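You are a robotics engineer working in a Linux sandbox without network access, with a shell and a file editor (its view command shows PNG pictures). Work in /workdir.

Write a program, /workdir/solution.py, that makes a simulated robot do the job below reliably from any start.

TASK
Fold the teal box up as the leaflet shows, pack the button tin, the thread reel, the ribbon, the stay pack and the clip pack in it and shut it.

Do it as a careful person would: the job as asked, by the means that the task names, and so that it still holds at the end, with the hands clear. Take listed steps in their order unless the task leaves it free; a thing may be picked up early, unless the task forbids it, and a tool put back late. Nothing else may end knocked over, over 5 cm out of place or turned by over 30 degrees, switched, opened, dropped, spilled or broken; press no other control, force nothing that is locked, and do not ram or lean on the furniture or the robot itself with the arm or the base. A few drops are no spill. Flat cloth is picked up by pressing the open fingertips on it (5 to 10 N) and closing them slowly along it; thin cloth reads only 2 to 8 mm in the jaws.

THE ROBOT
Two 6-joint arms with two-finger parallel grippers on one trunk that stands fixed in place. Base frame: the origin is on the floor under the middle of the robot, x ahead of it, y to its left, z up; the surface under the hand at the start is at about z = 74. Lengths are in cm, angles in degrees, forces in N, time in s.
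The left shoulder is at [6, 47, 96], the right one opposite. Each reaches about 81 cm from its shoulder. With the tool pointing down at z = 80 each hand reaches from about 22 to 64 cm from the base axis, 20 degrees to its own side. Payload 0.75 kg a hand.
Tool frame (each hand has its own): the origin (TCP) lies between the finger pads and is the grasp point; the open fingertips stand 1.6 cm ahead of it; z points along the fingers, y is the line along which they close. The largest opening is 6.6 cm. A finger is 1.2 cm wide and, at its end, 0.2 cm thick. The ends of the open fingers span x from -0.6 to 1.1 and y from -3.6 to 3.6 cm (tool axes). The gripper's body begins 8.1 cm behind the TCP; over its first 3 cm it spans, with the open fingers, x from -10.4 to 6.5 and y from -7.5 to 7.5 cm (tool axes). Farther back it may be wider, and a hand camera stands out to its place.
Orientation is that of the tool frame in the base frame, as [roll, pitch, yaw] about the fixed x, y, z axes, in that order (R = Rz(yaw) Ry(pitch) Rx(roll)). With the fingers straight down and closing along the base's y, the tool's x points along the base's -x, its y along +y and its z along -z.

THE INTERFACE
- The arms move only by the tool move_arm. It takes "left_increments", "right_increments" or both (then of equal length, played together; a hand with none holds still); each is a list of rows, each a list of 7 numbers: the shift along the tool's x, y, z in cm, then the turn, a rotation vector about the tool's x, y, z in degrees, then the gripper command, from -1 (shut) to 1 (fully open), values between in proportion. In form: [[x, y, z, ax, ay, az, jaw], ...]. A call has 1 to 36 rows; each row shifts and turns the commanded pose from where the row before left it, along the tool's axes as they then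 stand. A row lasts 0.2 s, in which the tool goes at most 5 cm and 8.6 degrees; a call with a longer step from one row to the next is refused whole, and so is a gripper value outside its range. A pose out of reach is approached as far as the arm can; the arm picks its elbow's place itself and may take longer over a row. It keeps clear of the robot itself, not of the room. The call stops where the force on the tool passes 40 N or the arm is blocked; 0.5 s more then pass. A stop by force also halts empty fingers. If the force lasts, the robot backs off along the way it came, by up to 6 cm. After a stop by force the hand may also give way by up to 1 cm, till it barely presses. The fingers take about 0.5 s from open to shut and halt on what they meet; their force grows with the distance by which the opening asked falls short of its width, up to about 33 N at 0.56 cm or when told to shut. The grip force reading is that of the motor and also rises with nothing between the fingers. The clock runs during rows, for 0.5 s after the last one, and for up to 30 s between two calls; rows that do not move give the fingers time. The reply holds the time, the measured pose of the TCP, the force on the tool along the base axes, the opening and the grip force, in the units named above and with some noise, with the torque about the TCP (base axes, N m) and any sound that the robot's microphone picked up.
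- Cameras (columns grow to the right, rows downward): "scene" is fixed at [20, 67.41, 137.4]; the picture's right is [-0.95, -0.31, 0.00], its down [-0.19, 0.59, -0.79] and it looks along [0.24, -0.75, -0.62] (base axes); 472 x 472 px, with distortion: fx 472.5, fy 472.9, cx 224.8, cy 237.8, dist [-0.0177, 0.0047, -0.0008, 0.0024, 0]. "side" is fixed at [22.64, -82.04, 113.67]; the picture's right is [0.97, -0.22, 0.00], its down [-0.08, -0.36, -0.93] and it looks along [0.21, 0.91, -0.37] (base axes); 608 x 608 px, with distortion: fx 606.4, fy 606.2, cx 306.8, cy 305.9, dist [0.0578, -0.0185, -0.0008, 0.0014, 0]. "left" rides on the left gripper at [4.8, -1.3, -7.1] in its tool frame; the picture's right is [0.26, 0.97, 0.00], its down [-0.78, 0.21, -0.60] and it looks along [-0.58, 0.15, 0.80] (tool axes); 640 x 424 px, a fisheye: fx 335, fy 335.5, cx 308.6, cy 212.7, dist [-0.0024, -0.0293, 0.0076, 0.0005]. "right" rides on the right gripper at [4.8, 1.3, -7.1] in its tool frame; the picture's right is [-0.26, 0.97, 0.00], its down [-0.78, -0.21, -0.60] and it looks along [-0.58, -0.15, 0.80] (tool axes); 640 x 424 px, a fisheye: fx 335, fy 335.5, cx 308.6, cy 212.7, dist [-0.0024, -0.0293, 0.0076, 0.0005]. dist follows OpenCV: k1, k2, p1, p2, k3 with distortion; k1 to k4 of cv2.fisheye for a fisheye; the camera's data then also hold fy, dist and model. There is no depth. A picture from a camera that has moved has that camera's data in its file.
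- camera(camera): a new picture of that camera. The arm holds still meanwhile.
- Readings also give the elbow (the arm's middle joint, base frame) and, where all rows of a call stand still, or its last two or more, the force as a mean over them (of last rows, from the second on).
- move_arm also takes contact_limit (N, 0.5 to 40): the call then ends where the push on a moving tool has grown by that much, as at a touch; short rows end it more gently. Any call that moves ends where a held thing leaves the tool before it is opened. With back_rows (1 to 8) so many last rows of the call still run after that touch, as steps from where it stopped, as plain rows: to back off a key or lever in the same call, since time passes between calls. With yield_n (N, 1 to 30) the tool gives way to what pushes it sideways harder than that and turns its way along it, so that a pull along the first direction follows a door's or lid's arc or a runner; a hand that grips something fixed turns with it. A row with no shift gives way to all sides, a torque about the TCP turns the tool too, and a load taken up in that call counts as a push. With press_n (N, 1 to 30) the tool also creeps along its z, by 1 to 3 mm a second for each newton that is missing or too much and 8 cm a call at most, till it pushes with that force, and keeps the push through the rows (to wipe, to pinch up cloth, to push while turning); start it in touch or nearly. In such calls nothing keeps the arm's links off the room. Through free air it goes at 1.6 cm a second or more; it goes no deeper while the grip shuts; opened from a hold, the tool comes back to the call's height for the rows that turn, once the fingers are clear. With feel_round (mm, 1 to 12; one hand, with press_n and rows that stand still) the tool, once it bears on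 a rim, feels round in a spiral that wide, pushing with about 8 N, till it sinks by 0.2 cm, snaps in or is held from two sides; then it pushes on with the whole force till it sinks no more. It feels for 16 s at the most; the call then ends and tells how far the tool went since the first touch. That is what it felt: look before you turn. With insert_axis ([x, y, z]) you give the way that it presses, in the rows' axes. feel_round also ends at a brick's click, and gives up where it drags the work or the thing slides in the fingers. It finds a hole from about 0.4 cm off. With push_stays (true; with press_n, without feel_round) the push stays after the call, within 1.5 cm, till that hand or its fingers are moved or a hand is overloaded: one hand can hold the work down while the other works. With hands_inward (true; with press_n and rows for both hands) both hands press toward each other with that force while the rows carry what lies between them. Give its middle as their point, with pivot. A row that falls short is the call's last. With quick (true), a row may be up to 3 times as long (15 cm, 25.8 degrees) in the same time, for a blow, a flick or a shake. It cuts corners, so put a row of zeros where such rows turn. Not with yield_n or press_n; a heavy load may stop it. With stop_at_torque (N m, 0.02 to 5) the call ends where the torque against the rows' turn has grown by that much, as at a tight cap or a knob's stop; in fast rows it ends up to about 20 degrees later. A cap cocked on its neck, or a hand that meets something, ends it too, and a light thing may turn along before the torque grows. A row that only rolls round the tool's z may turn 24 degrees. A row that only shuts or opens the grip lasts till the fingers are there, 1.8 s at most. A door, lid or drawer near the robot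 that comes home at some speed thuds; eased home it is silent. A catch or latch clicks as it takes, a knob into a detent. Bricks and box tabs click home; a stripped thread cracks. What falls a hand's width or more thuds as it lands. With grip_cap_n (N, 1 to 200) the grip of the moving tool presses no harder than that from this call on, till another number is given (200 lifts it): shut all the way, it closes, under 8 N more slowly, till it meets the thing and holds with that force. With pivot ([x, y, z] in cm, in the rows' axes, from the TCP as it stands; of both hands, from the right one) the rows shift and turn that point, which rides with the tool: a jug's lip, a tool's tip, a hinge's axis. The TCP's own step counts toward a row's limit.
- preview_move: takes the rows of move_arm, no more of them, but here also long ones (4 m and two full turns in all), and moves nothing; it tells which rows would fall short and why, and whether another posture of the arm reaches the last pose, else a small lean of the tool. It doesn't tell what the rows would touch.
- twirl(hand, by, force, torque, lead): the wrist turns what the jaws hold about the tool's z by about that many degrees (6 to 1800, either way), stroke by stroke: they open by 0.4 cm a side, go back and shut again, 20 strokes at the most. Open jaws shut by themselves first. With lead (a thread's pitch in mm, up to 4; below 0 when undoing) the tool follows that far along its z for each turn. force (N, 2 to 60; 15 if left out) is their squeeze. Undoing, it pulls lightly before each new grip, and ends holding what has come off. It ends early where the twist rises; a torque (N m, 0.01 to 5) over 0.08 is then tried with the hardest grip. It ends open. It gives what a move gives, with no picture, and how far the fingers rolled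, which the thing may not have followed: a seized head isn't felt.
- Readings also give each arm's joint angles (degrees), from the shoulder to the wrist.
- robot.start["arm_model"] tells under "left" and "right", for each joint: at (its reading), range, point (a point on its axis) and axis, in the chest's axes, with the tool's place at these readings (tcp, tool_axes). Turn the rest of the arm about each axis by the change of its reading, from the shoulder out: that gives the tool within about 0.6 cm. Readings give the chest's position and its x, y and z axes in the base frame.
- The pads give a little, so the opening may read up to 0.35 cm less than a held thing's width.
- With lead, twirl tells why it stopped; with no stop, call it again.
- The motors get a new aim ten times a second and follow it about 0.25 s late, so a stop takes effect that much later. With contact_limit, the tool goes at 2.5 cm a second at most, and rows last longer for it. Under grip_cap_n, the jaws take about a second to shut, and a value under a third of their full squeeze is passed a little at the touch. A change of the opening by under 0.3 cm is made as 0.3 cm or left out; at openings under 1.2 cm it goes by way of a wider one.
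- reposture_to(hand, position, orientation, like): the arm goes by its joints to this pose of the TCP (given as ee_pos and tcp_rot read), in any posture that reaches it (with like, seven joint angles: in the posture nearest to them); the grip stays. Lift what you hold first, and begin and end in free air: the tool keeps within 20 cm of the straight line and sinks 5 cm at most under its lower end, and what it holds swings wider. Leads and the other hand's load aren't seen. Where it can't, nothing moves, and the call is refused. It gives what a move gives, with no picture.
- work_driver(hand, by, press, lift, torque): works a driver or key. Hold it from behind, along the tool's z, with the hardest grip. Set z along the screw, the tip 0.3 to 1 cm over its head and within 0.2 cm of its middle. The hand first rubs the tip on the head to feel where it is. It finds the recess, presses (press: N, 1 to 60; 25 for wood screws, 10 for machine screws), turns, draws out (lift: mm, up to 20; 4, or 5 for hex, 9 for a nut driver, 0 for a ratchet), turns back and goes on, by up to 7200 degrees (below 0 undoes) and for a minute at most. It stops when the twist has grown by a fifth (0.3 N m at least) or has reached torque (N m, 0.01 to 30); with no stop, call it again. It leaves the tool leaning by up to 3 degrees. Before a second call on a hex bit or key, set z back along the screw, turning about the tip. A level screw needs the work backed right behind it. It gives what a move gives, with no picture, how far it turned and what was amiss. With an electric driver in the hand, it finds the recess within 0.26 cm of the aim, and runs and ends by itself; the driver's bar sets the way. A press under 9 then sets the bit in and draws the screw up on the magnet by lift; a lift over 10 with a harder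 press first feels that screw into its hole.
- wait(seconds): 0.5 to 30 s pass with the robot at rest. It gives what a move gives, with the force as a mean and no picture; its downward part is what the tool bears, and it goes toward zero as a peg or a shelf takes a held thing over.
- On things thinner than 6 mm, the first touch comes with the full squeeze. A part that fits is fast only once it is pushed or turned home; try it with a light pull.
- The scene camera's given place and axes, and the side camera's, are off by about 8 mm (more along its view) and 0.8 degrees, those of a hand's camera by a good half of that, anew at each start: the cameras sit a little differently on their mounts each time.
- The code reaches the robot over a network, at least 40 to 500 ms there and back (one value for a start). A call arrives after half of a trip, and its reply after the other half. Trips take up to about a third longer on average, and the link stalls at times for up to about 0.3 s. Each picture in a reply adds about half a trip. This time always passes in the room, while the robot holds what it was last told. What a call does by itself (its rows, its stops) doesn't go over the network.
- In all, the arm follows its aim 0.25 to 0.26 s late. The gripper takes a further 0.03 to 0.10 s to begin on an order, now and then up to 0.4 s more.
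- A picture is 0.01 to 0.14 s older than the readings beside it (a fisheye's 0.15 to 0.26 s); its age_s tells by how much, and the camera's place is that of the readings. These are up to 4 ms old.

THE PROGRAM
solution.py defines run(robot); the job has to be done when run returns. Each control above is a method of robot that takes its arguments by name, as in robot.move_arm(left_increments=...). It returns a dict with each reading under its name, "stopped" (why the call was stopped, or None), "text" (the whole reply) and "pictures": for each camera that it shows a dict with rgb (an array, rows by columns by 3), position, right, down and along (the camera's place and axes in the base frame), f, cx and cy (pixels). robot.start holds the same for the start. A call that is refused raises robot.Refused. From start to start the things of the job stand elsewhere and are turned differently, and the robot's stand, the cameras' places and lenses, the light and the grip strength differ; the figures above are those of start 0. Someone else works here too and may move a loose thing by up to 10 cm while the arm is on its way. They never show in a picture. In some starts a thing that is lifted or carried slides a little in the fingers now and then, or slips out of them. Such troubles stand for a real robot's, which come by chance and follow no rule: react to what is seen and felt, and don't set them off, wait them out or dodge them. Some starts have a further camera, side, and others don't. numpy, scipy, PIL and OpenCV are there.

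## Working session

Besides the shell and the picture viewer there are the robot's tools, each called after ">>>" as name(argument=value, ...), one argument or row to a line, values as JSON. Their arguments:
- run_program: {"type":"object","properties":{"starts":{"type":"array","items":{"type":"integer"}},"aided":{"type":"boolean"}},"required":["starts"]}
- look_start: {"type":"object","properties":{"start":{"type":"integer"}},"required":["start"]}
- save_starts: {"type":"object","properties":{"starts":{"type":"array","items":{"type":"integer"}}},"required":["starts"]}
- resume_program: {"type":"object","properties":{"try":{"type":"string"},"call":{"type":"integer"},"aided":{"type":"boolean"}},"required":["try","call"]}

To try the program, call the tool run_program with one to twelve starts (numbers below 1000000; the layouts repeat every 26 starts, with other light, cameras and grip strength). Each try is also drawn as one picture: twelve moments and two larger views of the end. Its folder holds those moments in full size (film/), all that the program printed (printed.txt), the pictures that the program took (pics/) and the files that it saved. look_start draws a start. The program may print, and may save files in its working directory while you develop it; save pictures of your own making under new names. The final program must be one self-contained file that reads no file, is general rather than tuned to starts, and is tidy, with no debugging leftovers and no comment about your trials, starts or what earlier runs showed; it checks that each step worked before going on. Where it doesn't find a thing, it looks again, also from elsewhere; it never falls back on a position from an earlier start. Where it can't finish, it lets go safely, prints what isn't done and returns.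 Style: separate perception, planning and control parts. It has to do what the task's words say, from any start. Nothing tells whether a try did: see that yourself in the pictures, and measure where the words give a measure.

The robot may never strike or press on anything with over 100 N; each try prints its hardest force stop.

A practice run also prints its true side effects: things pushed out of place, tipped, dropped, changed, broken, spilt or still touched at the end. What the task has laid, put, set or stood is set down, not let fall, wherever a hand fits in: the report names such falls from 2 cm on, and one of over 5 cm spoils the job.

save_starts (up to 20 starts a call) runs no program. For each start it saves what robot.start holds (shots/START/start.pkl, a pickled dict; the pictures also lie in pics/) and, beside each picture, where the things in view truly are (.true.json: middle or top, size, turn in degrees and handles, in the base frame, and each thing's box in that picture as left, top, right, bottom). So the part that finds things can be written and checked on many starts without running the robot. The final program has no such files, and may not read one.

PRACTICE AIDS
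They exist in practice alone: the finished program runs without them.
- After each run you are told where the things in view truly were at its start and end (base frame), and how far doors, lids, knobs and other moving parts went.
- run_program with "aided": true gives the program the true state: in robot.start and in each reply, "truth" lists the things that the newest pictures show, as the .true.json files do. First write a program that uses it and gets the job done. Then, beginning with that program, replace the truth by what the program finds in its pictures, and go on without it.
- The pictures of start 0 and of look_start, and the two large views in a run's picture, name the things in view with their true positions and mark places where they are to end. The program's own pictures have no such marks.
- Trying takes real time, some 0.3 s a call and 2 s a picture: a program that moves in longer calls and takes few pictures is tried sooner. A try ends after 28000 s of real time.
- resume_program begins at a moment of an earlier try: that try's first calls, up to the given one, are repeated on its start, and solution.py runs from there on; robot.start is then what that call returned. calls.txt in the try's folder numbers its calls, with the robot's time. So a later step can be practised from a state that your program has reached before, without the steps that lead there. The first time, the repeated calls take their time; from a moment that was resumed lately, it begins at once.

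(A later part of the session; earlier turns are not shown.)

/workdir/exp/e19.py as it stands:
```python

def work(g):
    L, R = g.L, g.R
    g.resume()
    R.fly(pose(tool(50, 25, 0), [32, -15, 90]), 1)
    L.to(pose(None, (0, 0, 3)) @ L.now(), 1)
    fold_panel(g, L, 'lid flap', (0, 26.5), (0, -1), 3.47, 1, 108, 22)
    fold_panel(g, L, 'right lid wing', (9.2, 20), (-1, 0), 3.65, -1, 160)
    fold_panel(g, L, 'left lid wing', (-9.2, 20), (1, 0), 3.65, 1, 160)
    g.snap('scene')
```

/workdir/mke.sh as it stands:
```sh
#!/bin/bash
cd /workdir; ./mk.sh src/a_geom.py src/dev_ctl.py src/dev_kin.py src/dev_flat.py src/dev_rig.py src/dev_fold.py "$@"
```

```bash
cd /workdir; cat src/a_geom.py src/dev_ctl.py src/dev_kin.py src/dev_flat.py
```

```text
import numpy as np
import cv2
from scipy.spatial.transform import Rotation
from scipy.optimize import least_squares


def unit(v):
    v = np.asarray(v, float)
    return v / np.linalg.norm(v)


def rot(vec_deg):
    return Rotation.from_rotvec(np.asarray(vec_deg, float), degrees=True).as_matrix()


def rotvec(R):
    return Rotation.from_matrix(R).as_rotvec(degrees=True)


def pose(R=None, p=(0, 0, 0)):
    T = np.eye(4)
    if R is not None:
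        T[:3, :3] = R
    T[:3, 3] = p
    return T


def inv(T):
    return pose(T[:3, :3].T, -T[:3, :3].T @ T[:3, 3])


def apply(T, pts):
    return np.asarray(pts, float) @ T[:3, :3].T + T[:3, 3]


class View:
    """One picture with its camera model; T is the camera's pose."""

    def __init__(self, pic):
        self.rgb = np.asarray(pic["rgb"])
        axes = np.array([pic["right"], pic["down"], pic["along"]], float).T
        self.T = pose(Rotation.from_matrix(axes).as_matrix(), pic["position"])
        self.f = np.array([pic["f"], pic.get("fy", pic["f"])], float)
        self.c = np.array([pic["cx"], pic["cy"]], float)
        self.dist = np.array(pic.get("dist", np.zeros(5)), float)
        self.fisheye = pic.get("model") == "fisheye"

    def project(self, pts, T=None):
        q = apply(inv(self.T if T is None else T), pts)
        x, y, z = q[..., 0], q[..., 1], q[..., 2]
        k = self.dist
        if self.fisheye:
            r = np.hypot(x, y) + 1e-9
            t = np.minimum(np.arctan2(r, z), 1.5)
            t2 = t * t
            s = t * (1 + t2 * (k[0] + t2 * (k[1] + t2 * (k[2] + t2 * k[3])))) / r
            u, v = x * s, y * s
        else:
            z = np.maximum(z, 1e-3)
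            x, y = np.clip(x / z, -1.5, 1.5), np.clip(y / z, -1.5, 1.5)
            r2 = x * x + y * y
            s = 1 + r2 * (k[0] + r2 * (k[1] + r2 * k[4]))
            u = x * s + 2 * k[2] * x * y + k[3] * (r2 + 2 * x * x)
            v = y * s + k[2] * (r2 + 2 * y * y) + 2 * k[3] * x * y
        return np.stack([u, v], -1) * self.f + self.c

    def rays(self, px, T=None):
        px = np.asarray(px, float).reshape(-1, 1, 2)
        K = np.array([[self.f[0], 0, self.c[0]], [0, self.f[1], self.c[1]], [0, 0, 1]])
        if self.fisheye:
            n = cv2.fisheye.undistortPoints(px, K, self.dist[:4])
        else:
            n = cv2.undistortPoints(px, K, self.dist)
        d = np.c_[n.reshape(-1, 2), np.ones(len(px))]
        d /= np.linalg.norm(d, axis=1, keepdims=True)
        return d @ (self.T if T is None else T)[:3, :3].T

    def on_plane(self, px, z, T=None):
        T = self.T if T is None else T
        d = self.rays(px, T)
        return T[:3, 3] + d * ((z - T[2, 3]) / d[:, 2:3])


def tcp_of(r, side):
    return pose(Rotation.from_euler('xyz', r[side + '_tcp_rot'], degrees=True).as_matrix(), r[side + '_ee_pos'])


def rows_between(A, B, jaw, step=3.0, turn=7.0, n=None):
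    d = np.linalg.norm(B[:3, 3] - A[:3, 3])
    rv = rotvec(A[:3, :3].T @ B[:3, :3])
    n = n or max(1, int(np.ceil(max(d / step, np.linalg.norm(rv) / turn))))
    rows = []
    for i in range(n):
        R = A[:3, :3] @ rot(rv * i / n)
        rows.append([float(v) for v in (*(R.T @ (B[:3, 3] - A[:3, 3]) / n), *(rv / n), jaw)])
    return rows


def aim(z, x_hint):
    z = unit(z)
    x = unit(np.asarray(x_hint, float) - z * np.dot(z, x_hint))
    return np.array([x, np.cross(z, x), z]).T


class Kin:
    """Ideal ViperX-like chain, angles as the readings give them (six joints)."""
    UP, FORE, HAND = 30.594, 30.0, 19.98
    LO = np.array([-175, -104, 2, -175, -105, -175.])
    HI = np.array([175, 70, 178, 175, 126, 175.])
    TOOL = np.array([[0, 0, 1.], [0, 1, 0], [-1, 0, 0]])

    def __init__(self, side):
        self.s = 1 if side == 'left' else -1
        self.base = np.array([6.0, 47.0 * self.s, 96.0])

    def chain(self, q):
        s = self.s
        R0 = rot([0, 0, -s * q[0]])
        R1 = R0 @ rot([0, q[1], 0])
        elbow = self.base + R1 @ np.array([6.0, 0, 30.0])
        R2 = R1 @ rot([0, q[2] - 90, 0])
        wrist = elbow + R2[:, 0] * self.FORE
        R4 = R2 @ rot([-s * q[3], 0, 0]) @ rot([0, q[4], 0])
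        T = pose(R4 @ rot([-s * q[5], 0, 0]) @ self.TOOL, wrist + R4[:, 0] * self.HAND)
        axes = np.array([[0, 0, -s], R1[:, 1], R1[:, 1], -s * R2[:, 0], R4[:, 1], -s * R4[:, 0]])
        return T, axes, np.array([self.base, self.base, elbow, wrist, wrist, wrist])

    def fk(self, q):
        return self.chain(q)[0]

    def ik(self, T, near=None):
        s = self.s
        w = T[:3, 3] - T[:3, 2] * self.HAND - self.base
        d = np.linalg.norm(w)
        if d > self.UP + self.FORE - 0.01:
            return None
        az = np.degrees(np.arctan2(w[1], w[0]))
        el = np.degrees(np.arctan2(w[2], np.hypot(w[0], w[1])))
        a = np.degrees(np.arccos((self.UP**2 + d * d - self.FORE**2) / (2 * self.UP * d)))
        b = np.degrees(np.arccos((self.FORE**2 + d * d - self.UP**2) / (2 * self.FORE * d)))
        q1 = 78.69 - el - a
        q2 = 90 - q1 - el + b
        M = (rot([0, 0, az]) @ rot([0, q1 + q2 - 90, 0])).T @ T[:3, :3] @ self.TOOL.T
        e = Rotation.from_matrix(M).as_euler('XYX', degrees=True)
        sols = [np.array([-s * az, q1, q2, *(np.array([-s * (e[0] + f), e[1] * (1 - f / 90), -s * (e[2] + f)]) + 180) % 360 - 180]) for f in (0, 180)]
        if near is None:
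            return sols[0]
        return min(sols, key=lambda q: np.abs(q - near).sum())


from scipy.ndimage import map_coordinates
HALF = [(0, -17.06), (3.2, -17.06), None, (4.0, -17.36), (6.7, -17.36), None, (7.5, -17.05), (9.11, -17.05), (9.37, -13.2), None,
        (10.0, -13.05), (13.0, -13.05), (13.98, -11.05), (13.97, -7.6), None, (14.16, -7.2), (14.16, 7.2), None,
        (13.94, 7.6), (13.96, 10.45), (12.96, 12.45), (10.0, 12.45), None, (10.7, 13.42), (11.75, 14.67), (12.86, 16.7), (12.84, 24.23), (9.43, 25.55), None,
        (8.58, 26.7), (7.5, 29.96), (0, 29.97)]
SLOT = [(3.6, -6.68), (7.1, -6.68), None, (7.1, -7.12), (3.6, -7.12)]


def _outline():
    P, N = [], []
    for a, b in zip(HALF, HALF[1:]):
        if a and b:
            for m in (1, -1):
                A, B = np.array(a) * [m, 1], np.array(b) * [m, 1]
                L = np.linalg.norm(B - A)
                d = (B - A) / L
                for t in np.arange(0.3, L - 0.2, 0.3):
                    P.append([*(A + d * t), 0.3])
                    N.append([m * d[1], -m * d[0], 0])
    return np.array(P), np.array(N)


FP, FN = _outline()


def fit_flat(v, B, T0=None, ranges=(40, 30, 20, 10, 6, 4, 4), prior=0.3):
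    P, N = FP, FN
    rgb = v.rgb.astype(np.float32)
    teal = rgb[..., 1] - rgb[..., 0]
    br = rgb.mean(-1)
    T = (v.T if T0 is None else T0).copy()
    Ts = T.copy()
    W = apply(B, P)
    for rng in ranges:
        px = v.project(W, T)
        n = v.project(apply(B, P + 0.05 * N), T) - px
        tt = v.project(apply(B, P + 0.05 * np.cross([0, 0, 1], N)), T) - px
        tt /= np.linalg.norm(tt, axis=1, keepdims=True) + 1e-9
        n -= tt * (n * tt).sum(1, keepdims=True)
        n /= np.linalg.norm(n, axis=1, keepdims=True) + 1e-9
        s = np.arange(-rng - 4, rng + 4.01, 0.5)
        S = px[:, None] + s[None, :, None] * n[:, None]
        pr = map_coordinates(teal, [S[..., 1], S[..., 0]], order=1, cval=np.nan)
        pb = map_coordinates(br, [S[..., 1], S[..., 0]], order=1, cval=np.nan)
        g = np.nan_to_num(pr[:, 6:-10] + pr[:, 7:-9] - pr[:, 9:-7] - pr[:, 10:-6])
        g = g * np.nan_to_num(pb[:, 16:] > 0.8 * pb[:, :-16])
        k = g.argmax(1)
        i = np.arange(len(P))
        ok = (g[i, k] > 20) & (k > 1) & (k < g.shape[1] - 2)
        kk = np.clip(k, 2, g.shape[1] - 3)
        w = np.stack([g[i, kk + j] for j in range(-2, 3)], 1)
        w = np.maximum(w - 0.6 * w.max(1, keepdims=True), 0) + 1e-6
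        tg = px + (s[kk + 8] + 0.5 * (w * np.arange(-2, 3)).sum(1) / w.sum(1))[:, None] * n
        D = inv(Ts) @ T

        def res(x):
            return np.r_[((v.project(W[ok], Ts @ pose(rot(x[3:]), x[:3])) - tg[ok]) * n[ok]).sum(1), x * prior * np.array([3, 3, 3, 1, 1, 1]) * rng / 4]
        r = least_squares(res, np.r_[D[:3, 3], rotvec(D[:3, :3])], loss='cauchy', f_scale=rng / 5)
        T = Ts @ pose(rot(r.x[3:]), r.x[:3])
    good = np.abs(r.fun[:-6]) < 1.5
    return T, dict(n=int(good.sum()), e=np.median(abs(r.fun[:-6])), W=W[ok][good], tg=tg[ok][good], nn=n[ok][good])


def finger_lines(w):
    P, D, O = [], [], []
    for m in (1, -1):
        p1, p2 = np.array([0.852, m * w / 2, 1.6]), np.array([-0.133, m * w / 2, 1.6])
        for a, d, us, o in ((p1 + [0, m * 0.21, 0], np.array([0.207, m * 0.415, -1]), np.arange(0.3, 3.0, 0.15), [1, m, 0.5]),
                            (p2, p1 - p2, np.arange(0.15, 0.86, 0.07), [0, -m, 1]),
                            (p2, np.array([-0.345, m * 0.092, -1]), np.arange(0.3, 4.0, 0.2), [-1, -m, 0])):
            for u in us:
                P.append(a + d * u); D.append(d); O.append(o)
    return np.array(P), np.array(D), np.array(O, float)


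def fit_mount(v, C, w):
    P, D, O = finger_lines(w)
    x = np.zeros(6)
    for rng in (40, 25, 12, 6, 3):
        T = C @ pose(rot(x[3:]), x[:3])
        px = v.project(P, T); tt = v.project(P + 0.01 * D, T) - px; tt /= np.linalg.norm(tt, axis=1, keepdims=True)
        n = np.c_[-tt[:, 1], tt[:, 0]]; o = v.project(P + 0.01 * O, T) - px; n *= np.sign((n * o).sum(1))[:, None]
        s = np.arange(-rng - 3, rng + 3.01, 0.5); S = px[:, None] + s[None, :, None] * n[:, None]
        pr = map_coordinates(v.rgb[..., 1].astype(np.float32), [S[..., 1], S[..., 0]], order=1, mode='nearest')
        gr = pr[:, 8:-4] + pr[:, 7:-5] - pr[:, 5:-7] - pr[:, 4:-8]; gr = gr * (pr[:, :-12] < 0.7 * pr[:, 12:]) * (pr[:, :-12] < 85)
        k = gr.argmax(1); i = np.arange(len(P)); ok = (gr[i, k] > 25) & (k > 1) & (k < gr.shape[1] - 2)
        kk = np.clip(k, 2, gr.shape[1] - 3); w_ = np.stack([gr[i, kk + j] for j in range(-2, 3)], 1); w_ = np.maximum(w_ - 0.6 * w_.max(1, keepdims=True), 0) + 1e-6
        tg = px + (s[kk + 6] + 0.5 * (w_ * np.arange(-2, 3)).sum(1) / w_.sum(1))[:, None] * n
        r = least_squares(lambda x: np.r_[((v.project(P, C @ pose(rot(x[3:]), x[:3])) - tg) * n).sum(1)[ok], x / np.array([.4, .4, .6, .3, .3, .3])], x, loss='soft_l1', f_scale=rng / 5)
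        x = r.x
    return C @ pose(rot(x[3:]), x[:3]), np.median(np.abs(r.fun)), ok.sum()
```

```bash
cd /workdir; cat src/dev_rig.py src/dev_fold.py
```

```text
import pickle
LOG = []
LAG = np.array([[0, 0, 0.1, 0], [-0.2, 1.35, 0.12, 0.7], [0, 0.42, 0.2, 0.2], [0, 0, 0.15, 0.2], [0, 0.2, 0.22, 0.1], [0, 0, 0.22, 0]])
WEIGHT = np.array([1, 8.8, 4.4, 0.8, 0.8, 1])
LAG_SD = np.array([[.08, 0, .06, 0], [.25, .25, .15, .2], [.2, .2, .12, .12], [.1, .2, .1, .1], [.1, .15, .1, .1], [.1, 0, .1, 0]])
KP = np.array([43, 265, 227, 40, 70, 30.])
CAL = {1: ([0.058, -0.061, -0.037, 0.078, 0.031, -2.759], [-0.387, -0.185, 0.366, 1.299, -0.847, 1.426],
           [[0.2591, -0.7769, -0.5739, 4.5398], [0.9659, 0.2084, 0.1539, -0.5631], [0.0, -0.5941, 0.8044, -6.0429], [0.0, 0.0, 0.0, 1.0]],
           [[-0.257, -0.7752, -0.577, 4.5711], [0.9664, -0.2064, -0.1531, 1.7366], [-0.0004, -0.597, 0.8022, -7.0121], [0.0, 0.0, 0.0, 1.0]])}
ABBR = {'left side': 'LS', 'right side': 'RS', 'left front ear': 'LFE', 'right front ear': 'RFE', 'left back ear': 'LBE', 'right back ear': 'RBE',
        'front wall': 'FW', 'wall top': 'WT', 'inner wall': 'IW', 'back wall': 'BW', 'lid': 'LID', 'left lid wing': 'LW', 'right lid wing': 'RW', 'lid flap': 'FL'}


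def tool(az, tilt, roll=0):
    """Tool pointing to azimuth az, tilted from straight down; roll 0 has the camera underneath/behind."""
    return rot([0, 0, az]) @ rot([0, 180 - tilt, 0]) @ rot([0, 0, roll])


def tip_at(R, p, off=(0.36, 0, 1.6)):
    return pose(R, np.asarray(p, float) - R @ np.asarray(off, float))


class Arm:
    def __init__(self, rig, side):
        self.rig, self.side, self.kin = rig, side, Kin(side)
        self.dq = np.zeros(6)
        self.mount = None
        self.cmd = self.raw()
        self.goal = self.q()
        self.lead = np.zeros(6)
        self.lag = LAG.copy()
        self.cov = np.array([np.diag(v**2) for v in LAG_SD])
        self.bias = np.zeros(6)
        self.force = np.zeros(3)
        self.point = np.array([0.36, 0, 1.6])
        self.stale = False
        self.jaw = rig.r[side + '_width'] / 3.3 - 1

    def raw(self):
        return tcp_of(self.rig.r, self.side)

    def q(self):
        """True joint angles."""
        q = np.delete(self.rig.r[self.side + '_joint angles'], 2)
        T0, ax, pt = self.kin.chain(q)
        T = self.raw()
        J = np.c_[np.cross(ax, T0[:3, 3] - pt) * np.pi / 180 / 0.02, ax / 0.05].T
        e = np.r_[(T[:3, 3] - T0[:3, 3]) / 0.02, rotvec(T[:3, :3] @ T0[:3, :3].T) / 0.05]
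        return q + np.linalg.solve(J.T @ J + np.eye(6) / 0.04**2, J.T @ e) + self.dq

    def now(self):
        return self.kin.fk(self.q())

    def ik(self, T, near=None):
        q = self.kin.ik(T, self.goal if near is None else near)
        if q is None:
            raise ValueError('out of reach %s %s' % (self.side, T[:3, 3]))
        return q

    def line(self, Ts, step=1.5, turn=6.0):
        qs, A, q = [], self.kin.fk(self.goal), self.goal
        for B in Ts:
            rv = rotvec(A[:3, :3].T @ B[:3, :3])
            n = max(1, int(np.ceil(max(np.linalg.norm(B[:3, 3] - A[:3, 3]) / step, np.linalg.norm(rv) / turn) - 1e-6)))
            for i in range(1, n + 1):
                q = self.ik(pose(A[:3, :3] @ rot(rv * i / n), A[:3, 3] + (B[:3, 3] - A[:3, 3]) * i / n), q)
                qs.append(q)
            A = B
        return qs

    def swing(self, T, step=3.0, turn=6.0):
        q1 = self.kin.ik(T)
        n = 1
        while True:
            qs = [self.goal + (q1 - self.goal) * i / n for i in range(n + 1)]
            P = [self.kin.fk(q) for q in qs]
            worst = max(max(np.linalg.norm(b[:3, 3] - a[:3, 3]) / step, np.linalg.norm(rotvec(a[:3, :3].T @ b[:3, :3])) / turn) for a, b in zip(P, P[1:]))
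            if worst <= 1:
                return qs[1:]
            n = max(n + 1, int(n * worst))

    def rows(self, qs, jaw=None):
        out = []
        jaws = np.broadcast_to(self.jaw if jaw is None else jaw, len(qs))
        for q, j in zip(qs, jaws):
            self.lead = np.clip(self.lead + (q - self.goal) / 0.15, -1, 1)
            self.goal = q
            T, ax, pt = self.kin.chain(q)
            torque = np.cross(ax, (apply(T, self.point) - pt) / 100) @ self.force
            self.push = np.degrees(torque / KP)
            F = self.features(q, torque)
            if self.force.any():
                F[:, 2:] *= 0.6
            self.off = (self.lag * F).sum(1) + self.bias
            B = self.kin.fk(q - self.dq - self.off + self.push)
            D = inv(self.cmd) @ B
            rv = rotvec(D[:3, :3])
            k = min(1, 8.5 / (np.linalg.norm(rv) + 1e-9), 4.9 / (np.linalg.norm(D[:3, 3]) + 1e-9))
            out.append([float(v) for v in (*D[:3, 3] * k, *rv * k, j)])
            self.cmd = self.cmd @ pose(rot(rv * k), D[:3, 3] * k)
            self.jaw = float(j)
        return out

    def run(self, qs, jaw=None, hold=0, **kw):
        return self.rig.play({self.side: self.rows(list(qs) + [qs[-1]] * hold, jaw)}, **kw)

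    def to(self, Ts, jaw=None, step=1.5, turn=6.0, hold=0, **kw):
        return self.run(self.line(Ts if isinstance(Ts, list) else [Ts], step, turn), jaw, hold, **kw)

    def fly(self, T, jaw=None):
        self.run(self.swing(T), jaw, hold=1)
        self.learn()

    def learn(self):
        if self.stale:
            return self.sync()
        F, e = self.features(self.goal), self.q() - self.goal
        LOG.append(('lag', self.side, F, e + self.off, self.goal.copy()))
        for j in np.flatnonzero(np.abs(self.lead) > 0.99):
            Pf = self.cov[j] @ F[j]
            k = Pf / (F[j] @ Pf + 0.12**2)
            self.lag[j] += k * np.clip(e[j], -1, 1)
            self.cov[j] += np.diag(LAG_SD[j]**2) * 0.03 - np.outer(k, Pf)

    def features(self, q, torque=0):
        T, ax, pt = self.kin.chain(q)
        mid = np.array([(pt[1] + pt[2]) / 2, (pt[2] + pt[3]) / 2, pt[3] + 8 * T[:3, 2]])
        m = np.array([[0, 0, 0], [.8, .9, 1], [0, .9, 1], [0, 0, 1], [0, 0, 1], [0, 0, 0]])
        g = np.array([(np.cross(mid - pt[j], [0, 0, -1]) @ ax[j]) @ m[j] for j in range(6)]) / [1, 90, 45, 6, 6, 1]
        return np.c_[np.ones(6), g, -self.lead, -self.lead * np.abs(g - torque / WEIGHT)]

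    def settle(self, tol=0.12, tries=3):
        for _ in range(tries):
            want = self.goal
            if np.linalg.norm(self.now()[:3, 3] - self.kin.fk(want)[:3, 3]) < tol:
                break
            self.learn()
            self.goal = self.q()
            self.run([want])

    def press(self, F, n=2):
        rows, F0 = [], self.force.copy()
        for i in range(1, n + 1):
            self.force = F0 + (np.asarray(F, float) - F0) * i / n
            rows += self.rows([self.goal])
        return self.rig.play({self.side: rows})

    def sync(self):
        T = self.raw()
        rpy = Rotation.from_matrix(T[:3, :3]).as_euler('xyz', degrees=True)
        self.rig.r = self.rig.robot.reposture_to(hand=self.side, position=[float(v) for v in T[:3, 3]], orientation=[float(v) for v in rpy], like=list(self.rig.r[self.side + '_joint angles']))
        self.cmd = T
        self.goal = self.q()
        self.stale = False

    def err(self):
        return self.now()[:3, 3] - self.kin.fk(self.goal)[:3, 3]


class Rig:
    def __init__(self, robot):
        np.set_printoptions(precision=2, suppress=True, linewidth=200)
        self.robot = robot
        self.r = robot.start
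        self.arm = {s: Arm(self, s) for s in ('left', 'right')}
        self.L, self.R = self.arm['left'], self.arm['right']
        self.calls = 0
        self.seen = {}

    def play(self, rows, **kw):
        n = max(len(v) for v in rows.values())
        for s in rows:
            rows[s] += [[0, 0, 0, 0, 0, 0, self.arm[s].jaw]] * (n - len(rows[s]))
        for i in range(0, n, 36):
            self.r = r = self.robot.move_arm(**{s + '_increments': v[i:i + 36] for s, v in rows.items()}, **kw)
            self.calls += 1
            extra = [l for l in r['text'].split('\n') if not l.startswith(('t:', 'left_', 'right_', 'chest', 'left joints', 'right joints', 'truth', 'stops so far'))]
            if extra:
                print('   !!', r['t'], extra)
            if r['stopped'] or 'out of reach' in r['text']:
                for s in rows:
                    a = self.arm[s]
                    a.cmd, a.goal = a.raw(), a.q()
                    a.lead *= 0
                    a.stale = True
                if 'out of reach' in r['text']:
                    raise ValueError('short')
                return False
        for s in rows:
            a = self.arm[s]
            LOG.append(('move', s, a.goal.copy(), a.q(), a.lead.copy(), a.bias.copy(), a.cmd.copy(), r['t']))
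        return True

    def snap(self, cam):
        r = self.robot.camera(camera=cam)
        self.calls += 1
        LOG.append(('pic', cam, r['pictures'][cam], {k: v for k, v in self.r.items() if k != 'pictures'}, r.get('truth')))
        if 'truth' in r:
            self.r['truth'] = r['truth']
        v = View(r['pictures'][cam])
        if cam in self.arm:
            a = self.arm[cam]
            v.C = inv(a.raw()) @ v.T
            v.q = a.q() - a.dq
            if a.mount is not None:
                v.T = a.now() @ a.mount
        return v

    def things(self):
        t = self.r['truth']
        self.seen.update({x['name']: x for x in (t['things'] if isinstance(t, dict) else t)})
        return self.seen

    def box(self):
        th = self.things()
        b = th['teal box']
        return pose(rot([0, 0, b['yaw']]), [*b['centre'][:2], 74])

    def say(self, tag, a=None):
        th = self.things()
        b = th.get('teal box', {})
        ang = ' '.join('%s%.1f' % (ABBR[n[9:]], t['now']) for n, t in th.items() if n[9:] in ABBR and abs(t['now']) > 0.25)
        more = '' if a is None else 'tip %s err %s w %.2f' % (apply(inv(self.B) @ a.now(), [0.36, 0, 1.6]), self.B[:3, :3].T @ a.err(), self.r[a.side + '_width'])
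        print('%s t%.0f' % (tag, self.r['t']), more, '| box', b.get('centre'), b.get('yaw'), b.get('tilt'), '|', ang)

    def calibrate(self, B):
        self.B = B
        for s, sg in (('left', 1), ('right', -1)):
            self.arm[s].sync()
        for s, sg in (('left', 1), ('right', -1)):
            a = self.arm[s]
            obs = []
            for az, tilt, roll, p in ((-50, 25, 0, (34, 6, 90)), (-25, 30, 60, (33, 3, 87)), (-85, 35, -60, (42, 8, 86))):
                a.fly(pose(tool(az * sg, tilt, roll * sg), [p[0], p[1] * sg + 2, p[2]]), 1)
                v = self.snap(s)
                if a.mount is None:
                    a.mount, e, n = fit_mount(v, v.C, 6.6)
                    v.T = a.now() @ a.mount
                T, i = fit_flat(v, B)
                obs.append((v, i))
            def res(x):
                return np.concatenate([((v.project(i['W'], a.kin.fk(v.q + x) @ a.mount) - i['tg']) * i['nn']).sum(1) / 3 for v, i in obs] + [x / [0.7, 0.7, 0.7, 2, 1.5, 3]])
            r = least_squares(res, np.zeros(6))
            a.goal = a.goal + r.x
            a.dq = r.x
            print(s, 'dq', a.dq, 'rms', 3 * np.sqrt((r.fun**2).mean()), [i['n'] for v, i in obs], 'bias', a.bias)
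            if s == 'left':
                a.fly(pose(tool(-50, 25, 0), [30, 26, 92]))
            else:
                a.fly(pose(tool(50, 25, 0), [32, -18, 92]))

    def preset(self, B, k, sync=True):
        self.B = B
        for a, dq, m in zip((self.L, self.R), CAL[k][:2], CAL[k][2:]):
            a.dq = np.array(dq); a.mount = np.array(m); a.goal = a.q()
            if sync:
                a.sync()

    def resume(self):
        self.preset(self.box(), 1, sync=False)
        for a in (self.L, self.R):
            if a.now()[2, 3] < 80:
                a.to(pose(None, (0, 0, 7)) @ a.now())
            a.sync()

    def save(self):
        pickle.dump(LOG, open('log.pkl', 'wb'))


def run(robot):
    g = Rig(robot)
    try:
        work(g)
    except Exception:
        import traceback
        print(traceback.format_exc()[-600:])
    finally:
        g.save()


def jaw_of(w):
    return float(np.clip(w / 3.3 - 1, -1, 1)) if w > 1.2 else -1.0


class Crease:
    """A hinge line on the table seen end-on: u runs inward, z up."""

    def __init__(self, B, point, inward, length, side):
        u = np.array([*inward, 0.0])
        self.T = B @ pose(np.array([u, np.cross([0, 0, 1], u), [0, 0, 1]]).T, [*point, 0])
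        self.length, self.side = length, side

    def hand(self, u, z, tilt, w, finger=1, slant=0):
        """Tool pose with the inner (1) or outer (-1) fingertip at (u, z), pointing outward by tilt."""
        s = self.side
        R = rot([0, tilt, 0]) @ rot([slant, 0, 0]) @ np.array([[0, s, 0], [s, 0, 0], [0, 0, -1.0]])
        return self.T @ tip_at(R, [u, 0, z], (0.36, finger * s * w / 2, 1.6))

    def tips(self, T, w):
        return apply(inv(self.T) @ T, [[0.36, k * self.side * w / 2, 1.6] for k in (1, -1)])[:, [0, 2]]

    def point(self, angle, r, d=0.15):
        c, s = np.cos(np.radians(angle)), np.sin(np.radians(angle))
        return np.array([-r * c - d * s, 0.15 + r * s - d * c])

    def width(self, a, tilt, angle):
        """Opening at which the outer finger touches the panel, the inner tip being pinned at a."""
        t = np.radians(tilt)
        out, up = np.array([-np.cos(t), np.sin(t)]), np.array([np.sin(t), np.cos(t)])
        pts = np.array([self.point(angle, r) for r in np.linspace(0, self.length, 91)]) - [a, 0.3 + 0.2 * np.sin(t)]
        h = pts @ up
        ok = h >= min(0, h.max())
        return (pts @ out - 0.092 * h)[ok].max(), h[-1]


def stroke_plan(cr, a, start, top, max_tilt):
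    """(tilt, opening, angle) along a stroke: the edge rides on the pad, then slides up it."""
    h0 = cr.width(a, -2, start)[1]
    out = []
    for angle in np.linspace(start, top, int((top - start) / 4) + 2)[1:]:
        e = cr.point(angle, cr.length) - [a, 0.3]
        tilt = np.degrees(np.arctan2(e[1], -e[0]) - np.arcsin(np.clip(h0 / np.linalg.norm(e), -1, 1)))
        if out:
            tilt = max(tilt, out[-1][0] + 1.2)
        if tilt > max_tilt:
            if angle - max_tilt < 58:
                break
            tilt = max_tilt
        out.append((tilt, cr.width(a, tilt, angle)[0], angle))
    return out


def pin(arm, cr, a, force=20):
    arm.to(cr.hand(a, 0.9, -2.4, 6.6), 1, step=1.0)
    arm.learn()
    rows = arm.rows(arm.line([cr.hand(a, 0.3, -2.4, 6.6)], step=0.3))
    arm.point = np.array([0.36, cr.side * 3.3, 1.6])
    for k in (0.5, 1):
        arm.force = k * (np.array([0, 0, -force]))
        rows += arm.rows([arm.goal])
    arm.rig.play({arm.side: rows})


def stroke(g, arm, cr, a, start, top, name, cap):
    width = lambda: g.r[arm.side + '_width']
    force = lambda: g.r[arm.side + '_gripper_force']
    ang = lambda: g.things().get('teal box ' + name, {}).get('now')
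    z = lambda t: 0.3 + 0.2 * np.sin(np.radians(max(t, 0)))
    w0 = cr.width(a, -2.4, start)[0]
    follow(arm, [(cr.hand(a, 0.3, -2.4, w), w0 - 1) for w in np.linspace(6.6, w0 - 0.15, 3 + int(6.6 - w0))[1:]], grip_cap_n=cap)
    w1, f1, a1 = width(), force(), ang()
    plan = stroke_plan(cr, a, start, top, 33)
    if plan[-1][2] < top:
        plan = stroke_plan(cr, a, start, top, 43)
    d = np.clip(w1 - w0, -0.6, 0.2)
    path = [(cr.hand(a, z(t), t, w + d * (1 - i / len(plan))), max(1.3, w + d * (1 - i / len(plan)) - 1.0)) for i, (t, w, _) in enumerate(plan)]
    follow(arm, path)
    t, w, an = plan[-1]
    print(' ', name, 'a %.1f w0 %.2f/%.2f f%.0f' % (a, w0, w1, f1), a1, '-> tilt %.0f w %.2f/%.2f f%.0f ang %.0f/%s' % (t, w, width(), force(), an, ang()), cr.tips(arm.now(), width())[0], end=' ')
    n = max(5, int(t / 6), int((6.6 - w) / 0.6))
    follow(arm, [(cr.hand(a, z(tt), tt, ww), ww) for tt, ww in zip(np.interp(np.arange(1, n + 1), [0, 2, n], [t, t, 0]), np.interp(np.arange(1, n + 1), [0, n], [w + 0.3, 6.6]))])
    th = g.things()['teal box']
    print('kept', ang(), th['centre'][:2], th['yaw'], g.r['t'])
    return an


def unpin(arm, cr, a, z=1.2):
    arm.force = np.zeros(3)
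    arm.point = np.array([0.36, 0, 1.6])
    arm.to(cr.hand(a, z + 1.2 * arm.stale, -2.4, 6.6), step=0.5)
    if arm.stale:
        arm.sync()


def together(g, paths, jaws={}, **kw):
    n = max(len(p) for p in paths.values())
    return g.play({a.side: a.rows(list(p) + [p[-1] if len(p) else a.goal] * (n - len(p)), jaws.get(a)) for a, p in paths.items()}, **kw)


def yaw_of(T):
    return np.degrees(np.arctan2(T[1, 0], T[0, 0]))


def drag(g, B, goal, force=5):
    grips = {g.L: (tool(-75, 25, 0), (0, 18)), g.R: (tool(60, 42, 0), (0, -10))}
    def at(a, T, z):
        R, p = grips[a]
        return tip_at(R, apply(T, [*p, 0.3 + z]), (0.85, 0, 1.6))
    together(g, {a: a.swing(at(a, B, 8)) for a in grips}, {a: -1 for a in grips})
    for z in (0.8, 0):
        together(g, {a: a.line([at(a, B, z)], step=1.2 if z else 0.4) for a in grips})
        if z:
            for a in grips: a.learn()
    n = int(max(np.linalg.norm(at(a, B, 0)[:3, 3] - at(a, goal, 0)[:3, 3]) for a in grips) / 0.8) + 2
    Ts = [pose(rot([0, 0, yaw_of(B) + (yaw_of(goal) - yaw_of(B)) * k]), B[:3, 3] + (goal[:3, 3] - B[:3, 3]) * k) for k in np.linspace(0, 1, n + 1)]
    rows = {}
    for a in grips:
        a.force = np.array([0, 0, -force], float)
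        rows[a.side] = a.rows([a.goal] * 2)
        for T0, T1 in zip(Ts, Ts[1:]):
            d = at(a, T1, 0)[:3, 3] - at(a, T0, 0)[:3, 3]
            a.force = force * (0.5 * d / (np.linalg.norm(d) + 0.02) - [0, 0, 1])
            rows[a.side] += a.rows([a.ik(at(a, T1, 0))])
    g.play(rows)
    print('drag err', [a.err() for a in grips])
    for a in grips:
        a.force = np.zeros(3)
        a.goal = a.q()
    together(g, {a: a.line([pose(None, (0, 0, z)) @ a.now() for z in (0.5, 8)]) for a in grips})


def fold_side(g, arm, k, y):
    name, ln = ('left side', 'right side')[k > 0], 4.51
    make = lambda: Crease(g.box(), (9.65 * k, y), (-k, 0), ln, -k)
    arm.fly(make().hand(1.5, 7, -2, 6.6), 1)
    for _ in range(7):
        cr, r = make(), g.things()['teal box ' + name]['now']
        a = min(3.2, 6.6 - 0.55 - ln * np.cos(np.radians(r)))
        pin(arm, cr, a, 24 if r < 3 else 21)
        an = stroke(g, arm, cr, a, r, 30 if r < 3 else 146, name, 17 if r < 3 else 8)
        unpin(arm, cr, a)
        if an > 140 and g.things()['teal box ' + name]['now'] > 70:
            break
    unpin(arm, cr, a, 7)


def hold(g, arm, p, R, force=14):
    at = lambda z: tip_at(R, apply(g.box(), [*p, 0.3 + z]), (0.85, 0, 1.6))
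    arm.fly(at(7), -1)
    arm.to(at(0.7), step=1.2); arm.learn()
    arm.to(at(0), step=0.4)
    arm.press([0, 0, -force])


def let_go(arm, z=8):
    arm.force = np.zeros(3)
    arm.goal = arm.q()
    arm.to([pose(None, (0, 0, h)) @ arm.now() for h in (0.5, z)])


def follow(arm, path, **kw):
    rows = []
    for T, w in path:
        arm.point[1] = np.sign(arm.point[1]) * w / 2
        rows += arm.rows([arm.ik(T)], jaw_of(w))
    return arm.rig.play({arm.side: rows}, **kw)


def twist_ear(g, arm, kx, ky, top=157, r=4.2, z=2.5):
    name = ('left ', 'right ')[kx > 0] + ('front', 'back')[ky > 0] + ' ear'
    B = g.box()
    def at(ph, sg, u=0, zz=z):
        e = np.array([-kx * np.sin(np.radians(ph)), ky * np.cos(np.radians(ph)), 0])
        return B @ tip_at(aim([0, 0, -1], sg * e), np.array([(9.65 - u) * kx, 7.32 * ky, zz]) + r * e)
    sg = min((1, -1), key=lambda s: max(abs(arm.kin.ik(at(ph, s))[5] - arm.dq[5]) for ph in np.linspace(0, top, 17)))
    rep = lambda: print('  ', name, [g.things().get('teal box ' + n, {}).get('now') for n in (name, name.split()[0] + ' side')], g.things()['teal box']['centre'], g.things()['teal box']['yaw'],
                        'q2 %.0f' % arm.q()[2], g.r['t'])
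    arm.fly(at(0, sg, -0.9, 8), jaw_of(4.5))
    arm.to(at(0, sg, -0.9), step=1.5)
    arm.to(at(0, sg, -0.1), -1, step=0.25, grip_cap_n=200)
    b = 0.586 * top - 7.5
    arm.to([at(ph, sg, -0.1) for ph in np.linspace(0, top, 21)[1:]], turn=8, hold=6)
    rep()
    arm.to([at(ph, sg, -0.1) for ph in np.linspace(top, b, 10)[1:]], turn=8)
    arm.to(at(b, sg, -0.1, z + 0.3), jaw_of(3), step=0.1)
    arm.to(at(b, sg, -0.2, 9), step=2)
    rep()


def angles(g, *names):
    return [g.things().get('teal box ' + n, {}).get('now') for n in names]


def front_state(g, arm, cr):
    th = g.things()['teal box']
    w = g.r[arm.side + '_width']
    print(*angles(g, 'front wall', 'wall top', 'inner wall'), 'ears', *angles(g, 'left front ear', 'right front ear'), 'sides', *angles(g, 'left side', 'right side'),
          '|', *th['centre'], th['yaw'], cr.tips(arm.now(), w)[0], 'w', w, g.r[arm.side + '_gripper_force'])


def lift_inner(g, arm):
    for _ in range(3):
        cr = Crease(g.box(), (0, -12.5), (0, 1), 4.55, 1)
        if not _:
            arm.fly(cr.hand(1.5, 9, -2, 6.6), 1)
            g.snap(arm.side)
        wt, iw = angles(g, 'wall top', 'inner wall')
        r = wt + iw
        if r > 11:
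            break
        pin(arm, cr, 1.5, 24)
        stroke(g, arm, cr, 1.5, r, r + 42, 'inner wall', 17 if r < 3 else 10)
        unpin(arm, cr, 1.5)
        front_state(g, arm, cr)
    unpin(arm, cr, 1.5, 7)


def raise_front(g, arm, chunk=4):
    cr = Crease(g.box(), (0, -7.66), (0, 1), 9.4, 1)
    arm.fly(cr.hand(-11, 5, -40, 6.6, -1), 1)
    arm.to(cr.hand(-10.5, 0.7, -40, 6.6, -1)); arm.learn()
    path = [(cr.hand(u, 0.2, -40, 6.6, -1), 6.6) for u in (-10.2, -9.7, -9.2, -8.7)]
    for al in np.arange(5, 101, 5):
        r = np.interp(al, [0, 25, 60], [8.7, 7.7, 7.4])
        w = np.interp(al, [15, 50], [6.6, 3])
        path.append((cr.hand(-r * np.cos(np.radians(al)), 0.15 + r * np.sin(np.radians(al)), -40, w, -1), w))
    for i in range(0, len(path), chunk):
        follow(arm, path[i:i + chunk])
        front_state(g, arm, cr)
    follow(arm, path[-2:11:-1])
    arm.to(cr.hand(-10, 9, -40, 3, -1))
    front_state(g, arm, cr)


def chain_point(fw, bend, s, off=0.0):
    """Point on the inner wall, s from its hinge and off outside of its mid-plane, in the front crease's frame."""
    d = lambda a: np.array([-np.cos(np.radians(a)), np.sin(np.radians(a))])
    return np.array([0, 0.15]) + 4.51 * d(fw) + 0.66 * d(fw + 0.38 * bend) + s * d(fw + bend) + off * d(fw + bend - 90)


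def twist_inner(g, arm, fw_low=12, top=27):
    cr = Crease(g.box(), (0, -7.66), (0, 1), 9.4, 1)
    fw, wt, iw = angles(g, 'front wall', 'wall top', 'inner wall')
    def at(fw, bend, s=2.2, slack=0):
        return cr.hand(*chain_point(fw, bend, s), fw + bend - 90 + slack, 0)
    b = wt + iw
    arm.fly(at(fw, b, 7), jaw_of(3.5))
    arm.to(at(fw, b))
    arm.to(at(fw, b), -1, hold=1, grip_cap_n=200)
    front_state(g, arm, cr)
    end = 90 + top - 6 - fw_low
    for k0, k1 in ((0, 0.5), (0.5, 1)):
        arm.to([at(fw + (fw_low - fw) * k, b + (end - b) * k, slack=6 * min(1, 3 * k)) for k in np.linspace(k0, k1, 6)[1:]], turn=5)
        front_state(g, arm, cr)
    rest = 0.586 * end - 15
    arm.to([at(fw_low + (fw - 5 - fw_low) * k, end + (rest - end) * k, slack=6 * (1 - k)) for k in np.linspace(0, 1, 8)[1:]], turn=5)
    front_state(g, arm, cr)
    arm.to(at(fw - 5, rest, 2.6), jaw_of(3.5), step=0.2)
    arm.to(at(fw - 5, rest, 7))
    front_state(g, arm, cr)


def roll_front(g, arm, s=3.0, push=7):
    cr = Crease(g.box(), (0, -7.66), (0, 1), 9.4, 1)
    fw, wt, iw = angles(g, 'front wall', 'wall top', 'inner wall')
    b = wt + iw
    u, z = chain_point(fw, b, s, 1.5)
    arm.fly(cr.hand(u - 2, z + 4, -30, 6.6), 1)
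    arm.to(cr.hand(u, z, -30, 6.6)); arm.learn()
    arm.point = np.array([0.36, 3.3, 1.6])
    keys = np.array([[fw, b, -30, 0], [86, 28, -20, 0.5], [90, 60, -10, 1], [90, 95, 0, 1], [88, 135, 0, 1], [90, 172, 0, 1]])
    def go(ks, close):
        rows = []
        for k in ks:
            f, bb, t, m = [np.interp(k, range(len(keys)), c) for c in keys.T]
            p = chain_point(f, bb, s, 0.2)
            w = max(p[0] + 0.2, min(6.6, arm.jaw * 3.3 + 3.3 - 1.0)) if close else 6.6
            d = np.radians(f + bb + 90)
            arm.force = cr.T[:3, :3] @ [-np.cos(d) * (bb < 95), 0, np.sin(d)] * push * m
            arm.point[1] = w / 2
            rows += arm.rows([arm.ik(cr.hand(*p, t, w))], jaw_of(w))
        g.play({arm.side: rows}, grip_cap_n=200)
        print(p, end=' ')
        front_state(g, arm, cr)
        return p
    for ks in (np.linspace(0, 1, 9), np.linspace(1, 2, 5), np.linspace(2, 3, 5), np.linspace(3, 3.7, 5)):
        go(ks[1:], False)
    if cr.tips(arm.now(), 6.6)[0, 1] > 4.7:
        return
    def at(path):
        follow(arm, [(cr.hand(u, z, 0, w), j) for u, z, w, j in path])
        front_state(g, arm, cr)
    at([(3.0, z, w, w) for z, w in zip(np.linspace(3.3, 0.7, 7), (5.6, 4.6, 3.6, 3.3, 3.3, 3.3, 3.3))])
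    arm.force = np.zeros(3)
    at([(w - 0.15, 0.7, w, w) for w in (3.0, 2.7, 2.4)])
    at([(w - 0.15, 0.7, w, w) for w in (2.0, 1.6)])
    at([(w - 0.15, 0.7, w, 0) for w in (1.3, 1.0, 1.0, 1.0)])
    g.snap('scene')
    follow(arm, [(cr.hand(0.83 + 1.5, 0.9, 0, 4), 4)] * 2 + [(cr.hand(0.83 + 1.5, h, 0, 4), 4) for h in (2, 3.5, 5, 6.5, 8)])
    front_state(g, arm, cr)


def overfold(g, arm, cr, name, top, dwell=0, a=4.5, r=3.0):
    ang = lambda: angles(g, name)[0]
    pin(arm, cr, a, 20)
    path = []
    for angle in np.linspace(70, top, 16):
        e = np.array([a, 0.4]) - cr.point(angle, r * np.interp(angle, [70, 110], [0.2, 1]))
        t, w = np.degrees(np.arctan2(-e[1], e[0])), min(6.6, np.linalg.norm(e))
        path.append((cr.hand(a, 0.3 + 0.2 * np.sin(np.radians(t)), t, w), w))
    follow(arm, path, grip_cap_n=200)
    out = [ang(), g.r[arm.side + '_gripper_force']]
    if dwell:
        g.r = g.robot.wait(seconds=dwell)
        out += [ang(), *angles(g, name.split()[0] + ' front ear', name.split()[0] + ' back ear')]
    follow(arm, path[-2::-2] + [(cr.hand(a, 0.3, -2.4, 6.6), 6.6)])
    print('overfold', name, top, dwell, out, 'kept', ang(), g.things()['teal box']['centre'], g.r['t'])
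    unpin(arm, cr, a)


def tab_state(g, tag):
    fw, wt, iw = angles(g, 'front wall', 'wall top', 'inner wall')
    d = lambda a: np.array([-np.cos(np.radians(a)), np.sin(np.radians(a))])
    p = np.array([0, 0.15]) + 4.51 * d(fw) + 0.66 * d(fw + wt) + 4.53 * d(fw + wt + iw)
    print(tag, fw, wt, iw, 'tab %.3f %.3f' % (p[0], p[1] - 0.15 * abs(d(fw + wt + iw)[0])), 'w', g.r['right_width'], g.r['right_gripper_force'], g.things()['teal box']['centre'])


def fold_panel(g, arm, name, point, inward, ln, side, top, cap=17):
    make = lambda: Crease(g.box(), point, inward, ln, side)
    arm.fly(make().hand(1.5, 7, -2, 6.6), 1)
    for _ in range(7):
        cr, r = make(), angles(g, name)[0]
        a = min(3.2, 6.6 - 0.55 - ln * np.cos(np.radians(r)))
        pin(arm, cr, a, 24 if r < 3 else 21)
        an = stroke(g, arm, cr, a, r, 26 if r < 3 else min(top, 146), name, cap if r < 3 else 8)
        unpin(arm, cr, a)
        cap += 3
        if an >= min(top, 140) - 1 and angles(g, name)[0] > 45:
            break
    if top > 146:
        overfold(g, arm, make(), name, top, 2, r=ln * 0.7)
        a = 4.5
    unpin(arm, cr, a, 7)
```

```bash
cd /workdir; sed -i "s/3.47, 1, 108, 22/3.47, -1, 108, 22/" exp/e19.py; ./mke.sh exp/e19.py; tail -3 runs/048_start1/calls.txt; ls runs/048_start1 runs/048_start1/film
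```

```text
211 444.7 s move_arm
212 446.3 s move_arm
213 457.0 s wait
runs/048_start1:
calls.txt
film
film.png
log.pkl
printed.txt
solution.py

runs/048_start1/film:
00_392s.png
01_392s.png
02_414s.png
03_414s.png
04_414s.png
05_414s.png
06_436s.png
07_436s.png
08_436s.png
09_436s.png
10_457s.png
11_457s.png
```

View /workdir/start0/pics/000_scene.png

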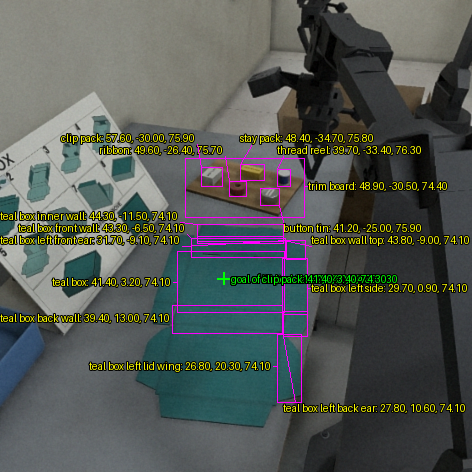

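>>> resume_program(
  try="048_start1",
  call=213,
  aided=true,
)

```text
start 1: the program ran to its end; ended at 528 s after 36 calls; force stops 0; side effects: trim box lid is still touched; picture: runs/049_start1/film.png
truly, at the start (base frame, cm): teal box middle [39.9, 4.3, 74.1], turned -2.0 degrees; button tin middle [37.5, -25.6, 75.9], turned -111.0 degrees; teal box inside top [39.9, 4.5, 74.3], turned -2.0 degrees; thread reel middle [34.4, -33.7, 76.3], turned -111.0 degrees; ribbon middle [45.5, -28.7, 75.7], turned -111.0 degrees; stay pack middle [42.6, -36.6, 75.8], turned -21.0 degrees; clip pack middle [52.6, -33.8, 75.9], turned -111.0 degrees; teal box left front ear middle [27.6, -5.4, 74.1], turned to -0.0 degrees (shut 90.0, open 0.0); teal box left side middle [28.0, 4.7, 74.1], turned to 0.0 degrees (shut 90.0, open 0.0); teal box front wall middle [39.5, -5.6, 74.1], turned to -0.0 degrees (shut 90.0, open 0.0); teal box wall top middle [39.4, -8.2, 74.1], turned to -0.0 degrees (shut 90.0, open 0.0); teal box inner wall middle [39.3, -10.7, 74.1], turned to 0.0 degrees (shut 90.0, open 0.0); teal box left back ear middle [28.3, 14.6, 74.1], turned to 0.0 degrees (shut 90.0, open 0.0); trim board middle [44.0, -32.6, 74.4], turned -111.0 degrees; teal box back wall middle [40.2, 14.2, 74.1], turned to -0.0 degrees (shut 90.0, open 0.0); teal box right front ear middle [51.4, -6.3, 74.1], turned to -0.0 degrees (shut 90.0, open 0.0)
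truly, at the end (base frame, cm): teal box middle [37.9, 6.9, 74.2], turned -19.0 degrees; button tin middle [37.5, -25.6, 75.9], turned -111.0 degrees; thread reel middle [34.4, -33.7, 76.3], turned -111.0 degrees; ribbon middle [45.5, -28.7, 75.7], turned -111.0 degrees; stay pack middle [42.6, -36.6, 75.8], turned -21.0 degrees; clip pack middle [52.6, -33.8, 75.9], turned -111.0 degrees; teal box right lid wing middle [54.4, 21.9, 75.1], turned to 35.4 degrees (shut 90.0, open 0.0); teal box lid middle [44.3, 25.1, 74.1], turned to 0.0 degrees (shut 90.0, open 0.0); teal box lid flap middle [46.9, 32.5, 75.8], turned to 67.2 degrees (shut 90.0, open 0.0); teal box right back ear middle [47.1, 11.7, 76.4], turned to 84.4 degrees (shut 90.0, open 0.0); teal box back wall middle [41.2, 16.3, 74.2], turned to -0.0 degrees (shut 90.0, open 0.0); teal box wall top middle [35.5, 0.0, 78.7], turned to 82.5 degrees (shut 90.0, open 0.0); teal box left lid wing middle [34.1, 29.0, 74.2], turned to 0.1 degrees (shut 90.0, open 0.0); teal box left back ear middle [33.6, 16.4, 76.4], turned to 83.9 degrees (shut 90.0, open 0.0); teal box right side middle [47.0, 3.7, 76.4], turned to 88.8 degrees (shut 90.0, open 0.0); teal box front wall middle [35.3, -0.4, 76.4], turned to 89.4 degrees (shut 90.0, open 0.0)
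truly, parts that move: teal box left front ear turns from 90 (shut) to 0 (open) degrees: -0 at the start, -0 to 89.6 on the way, 89.6 at the end; teal box left side turns from 90 (shut) to 0 (open) degrees: 0 at the start, 0 to 89 on the way, 89 at the end; teal box front wall turns from 90 (shut) to 0 (open) degrees: -0 at the start, -0 to 89.5 on the way, 89.4 at the end; teal box wall top turns from 90 (shut) to 0 (open) degrees: -0 at the start, -0 to 82.5 on the way, 82.5 at the end; teal box inner wall turns from 90 (shut) to 0 (open) degrees: 0 at the start, 0 to 102.2 on the way, 96.5 at the end; teal box left back ear turns from 90 (shut) to 0 (open) degrees: 0 at the start, 0 to 84 on the way, 83.9 at the end; teal box back wall turns from 90 (shut) to 0 (open) degrees: -0 at the start, -0.9 to -0 on the way, -0 at the end; teal box right front ear turns from 90 (shut) to 0 (open) degrees: -0 at the start, -0 to -0 on the way, -0 at the end
  lid flap a 2.6 w0 6.06/6.11 f21 0.2 -> tilt 13 w 5.90/4.85 f0 ang 26/5.2 [1.98 0.37] kept 5.2 [38.7, 6.7] -20.0 475.7
  lid flap a 2.6 w0 6.03/6.20 f6 5.3 -> tilt 41 w 4.54/4.69 f7 ang 80/77.6 [2.55 0.44] kept 37.7 [38.7, 6.7] -20.0 487.4
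  lid flap a 3.2 w0 5.76/5.68 f4 41.7 -> tilt 24 w 3.17/2.38 f5 ang 108/135.3 [3.2  0.39] kept 67.3 [38.6, 6.7] -20.0 499.1
  right lid wing a 2.4 w0 6.06/6.27 f16 1.1 -> tilt 14 w 5.89/4.82 f0 ang 26/7.7 [2.16 0.33] kept 7.7 [38.3, 6.8] -20.0 517.1
  right lid wing a 2.4 w0 6.01/5.81 f7 8.0 -> tilt 41 w 4.60/4.55 f5 ang 79/73.8 [2.47 0.45]    !! 528.4 ["left hand out of reach, approached as far as the arm can: row 3 (row 3: the arm can't take that pose from this posture; short by 0.7 cm and 7.0 degrees)"]
 604, in stroke
    follow(arm, [(cr.hand(a, z(tt), tt, ww), ww) for tt, ww in zip(np.interp(np.arange(1, n + 1), [0, 2, n], [t, t, 0]), np.interp(np.arange(1, n + 1), [0, n], [w + 0.3, 6.6]))])
    ~~~~~~^^^^^^^^^^^^^^^^^^^^^^^^^^^^^^^^^^^^^^^^^^^^^^^^^^^^^^^^^^^^^^^^^^^^^^^^^^^^^^^^^^^^^^^^^^^^^^^^^^^^^^^^^^^^^^^^^^^^^^^^^^^^^^^^^^^^^^^^^^^^^^^^^^^^^^^^^^^^^^^^^^^^^^^^
  File "solution.py", line 689, in follow
    return arm.rig.play({arm.side: rows}, **kw)
           ~~~~~~~~~~~~^^^^^^^^^^^^^^^^^^^^^^^^
  File "solution.py", line 430, in play
    raise ValueError('short')
ValueError: short
```

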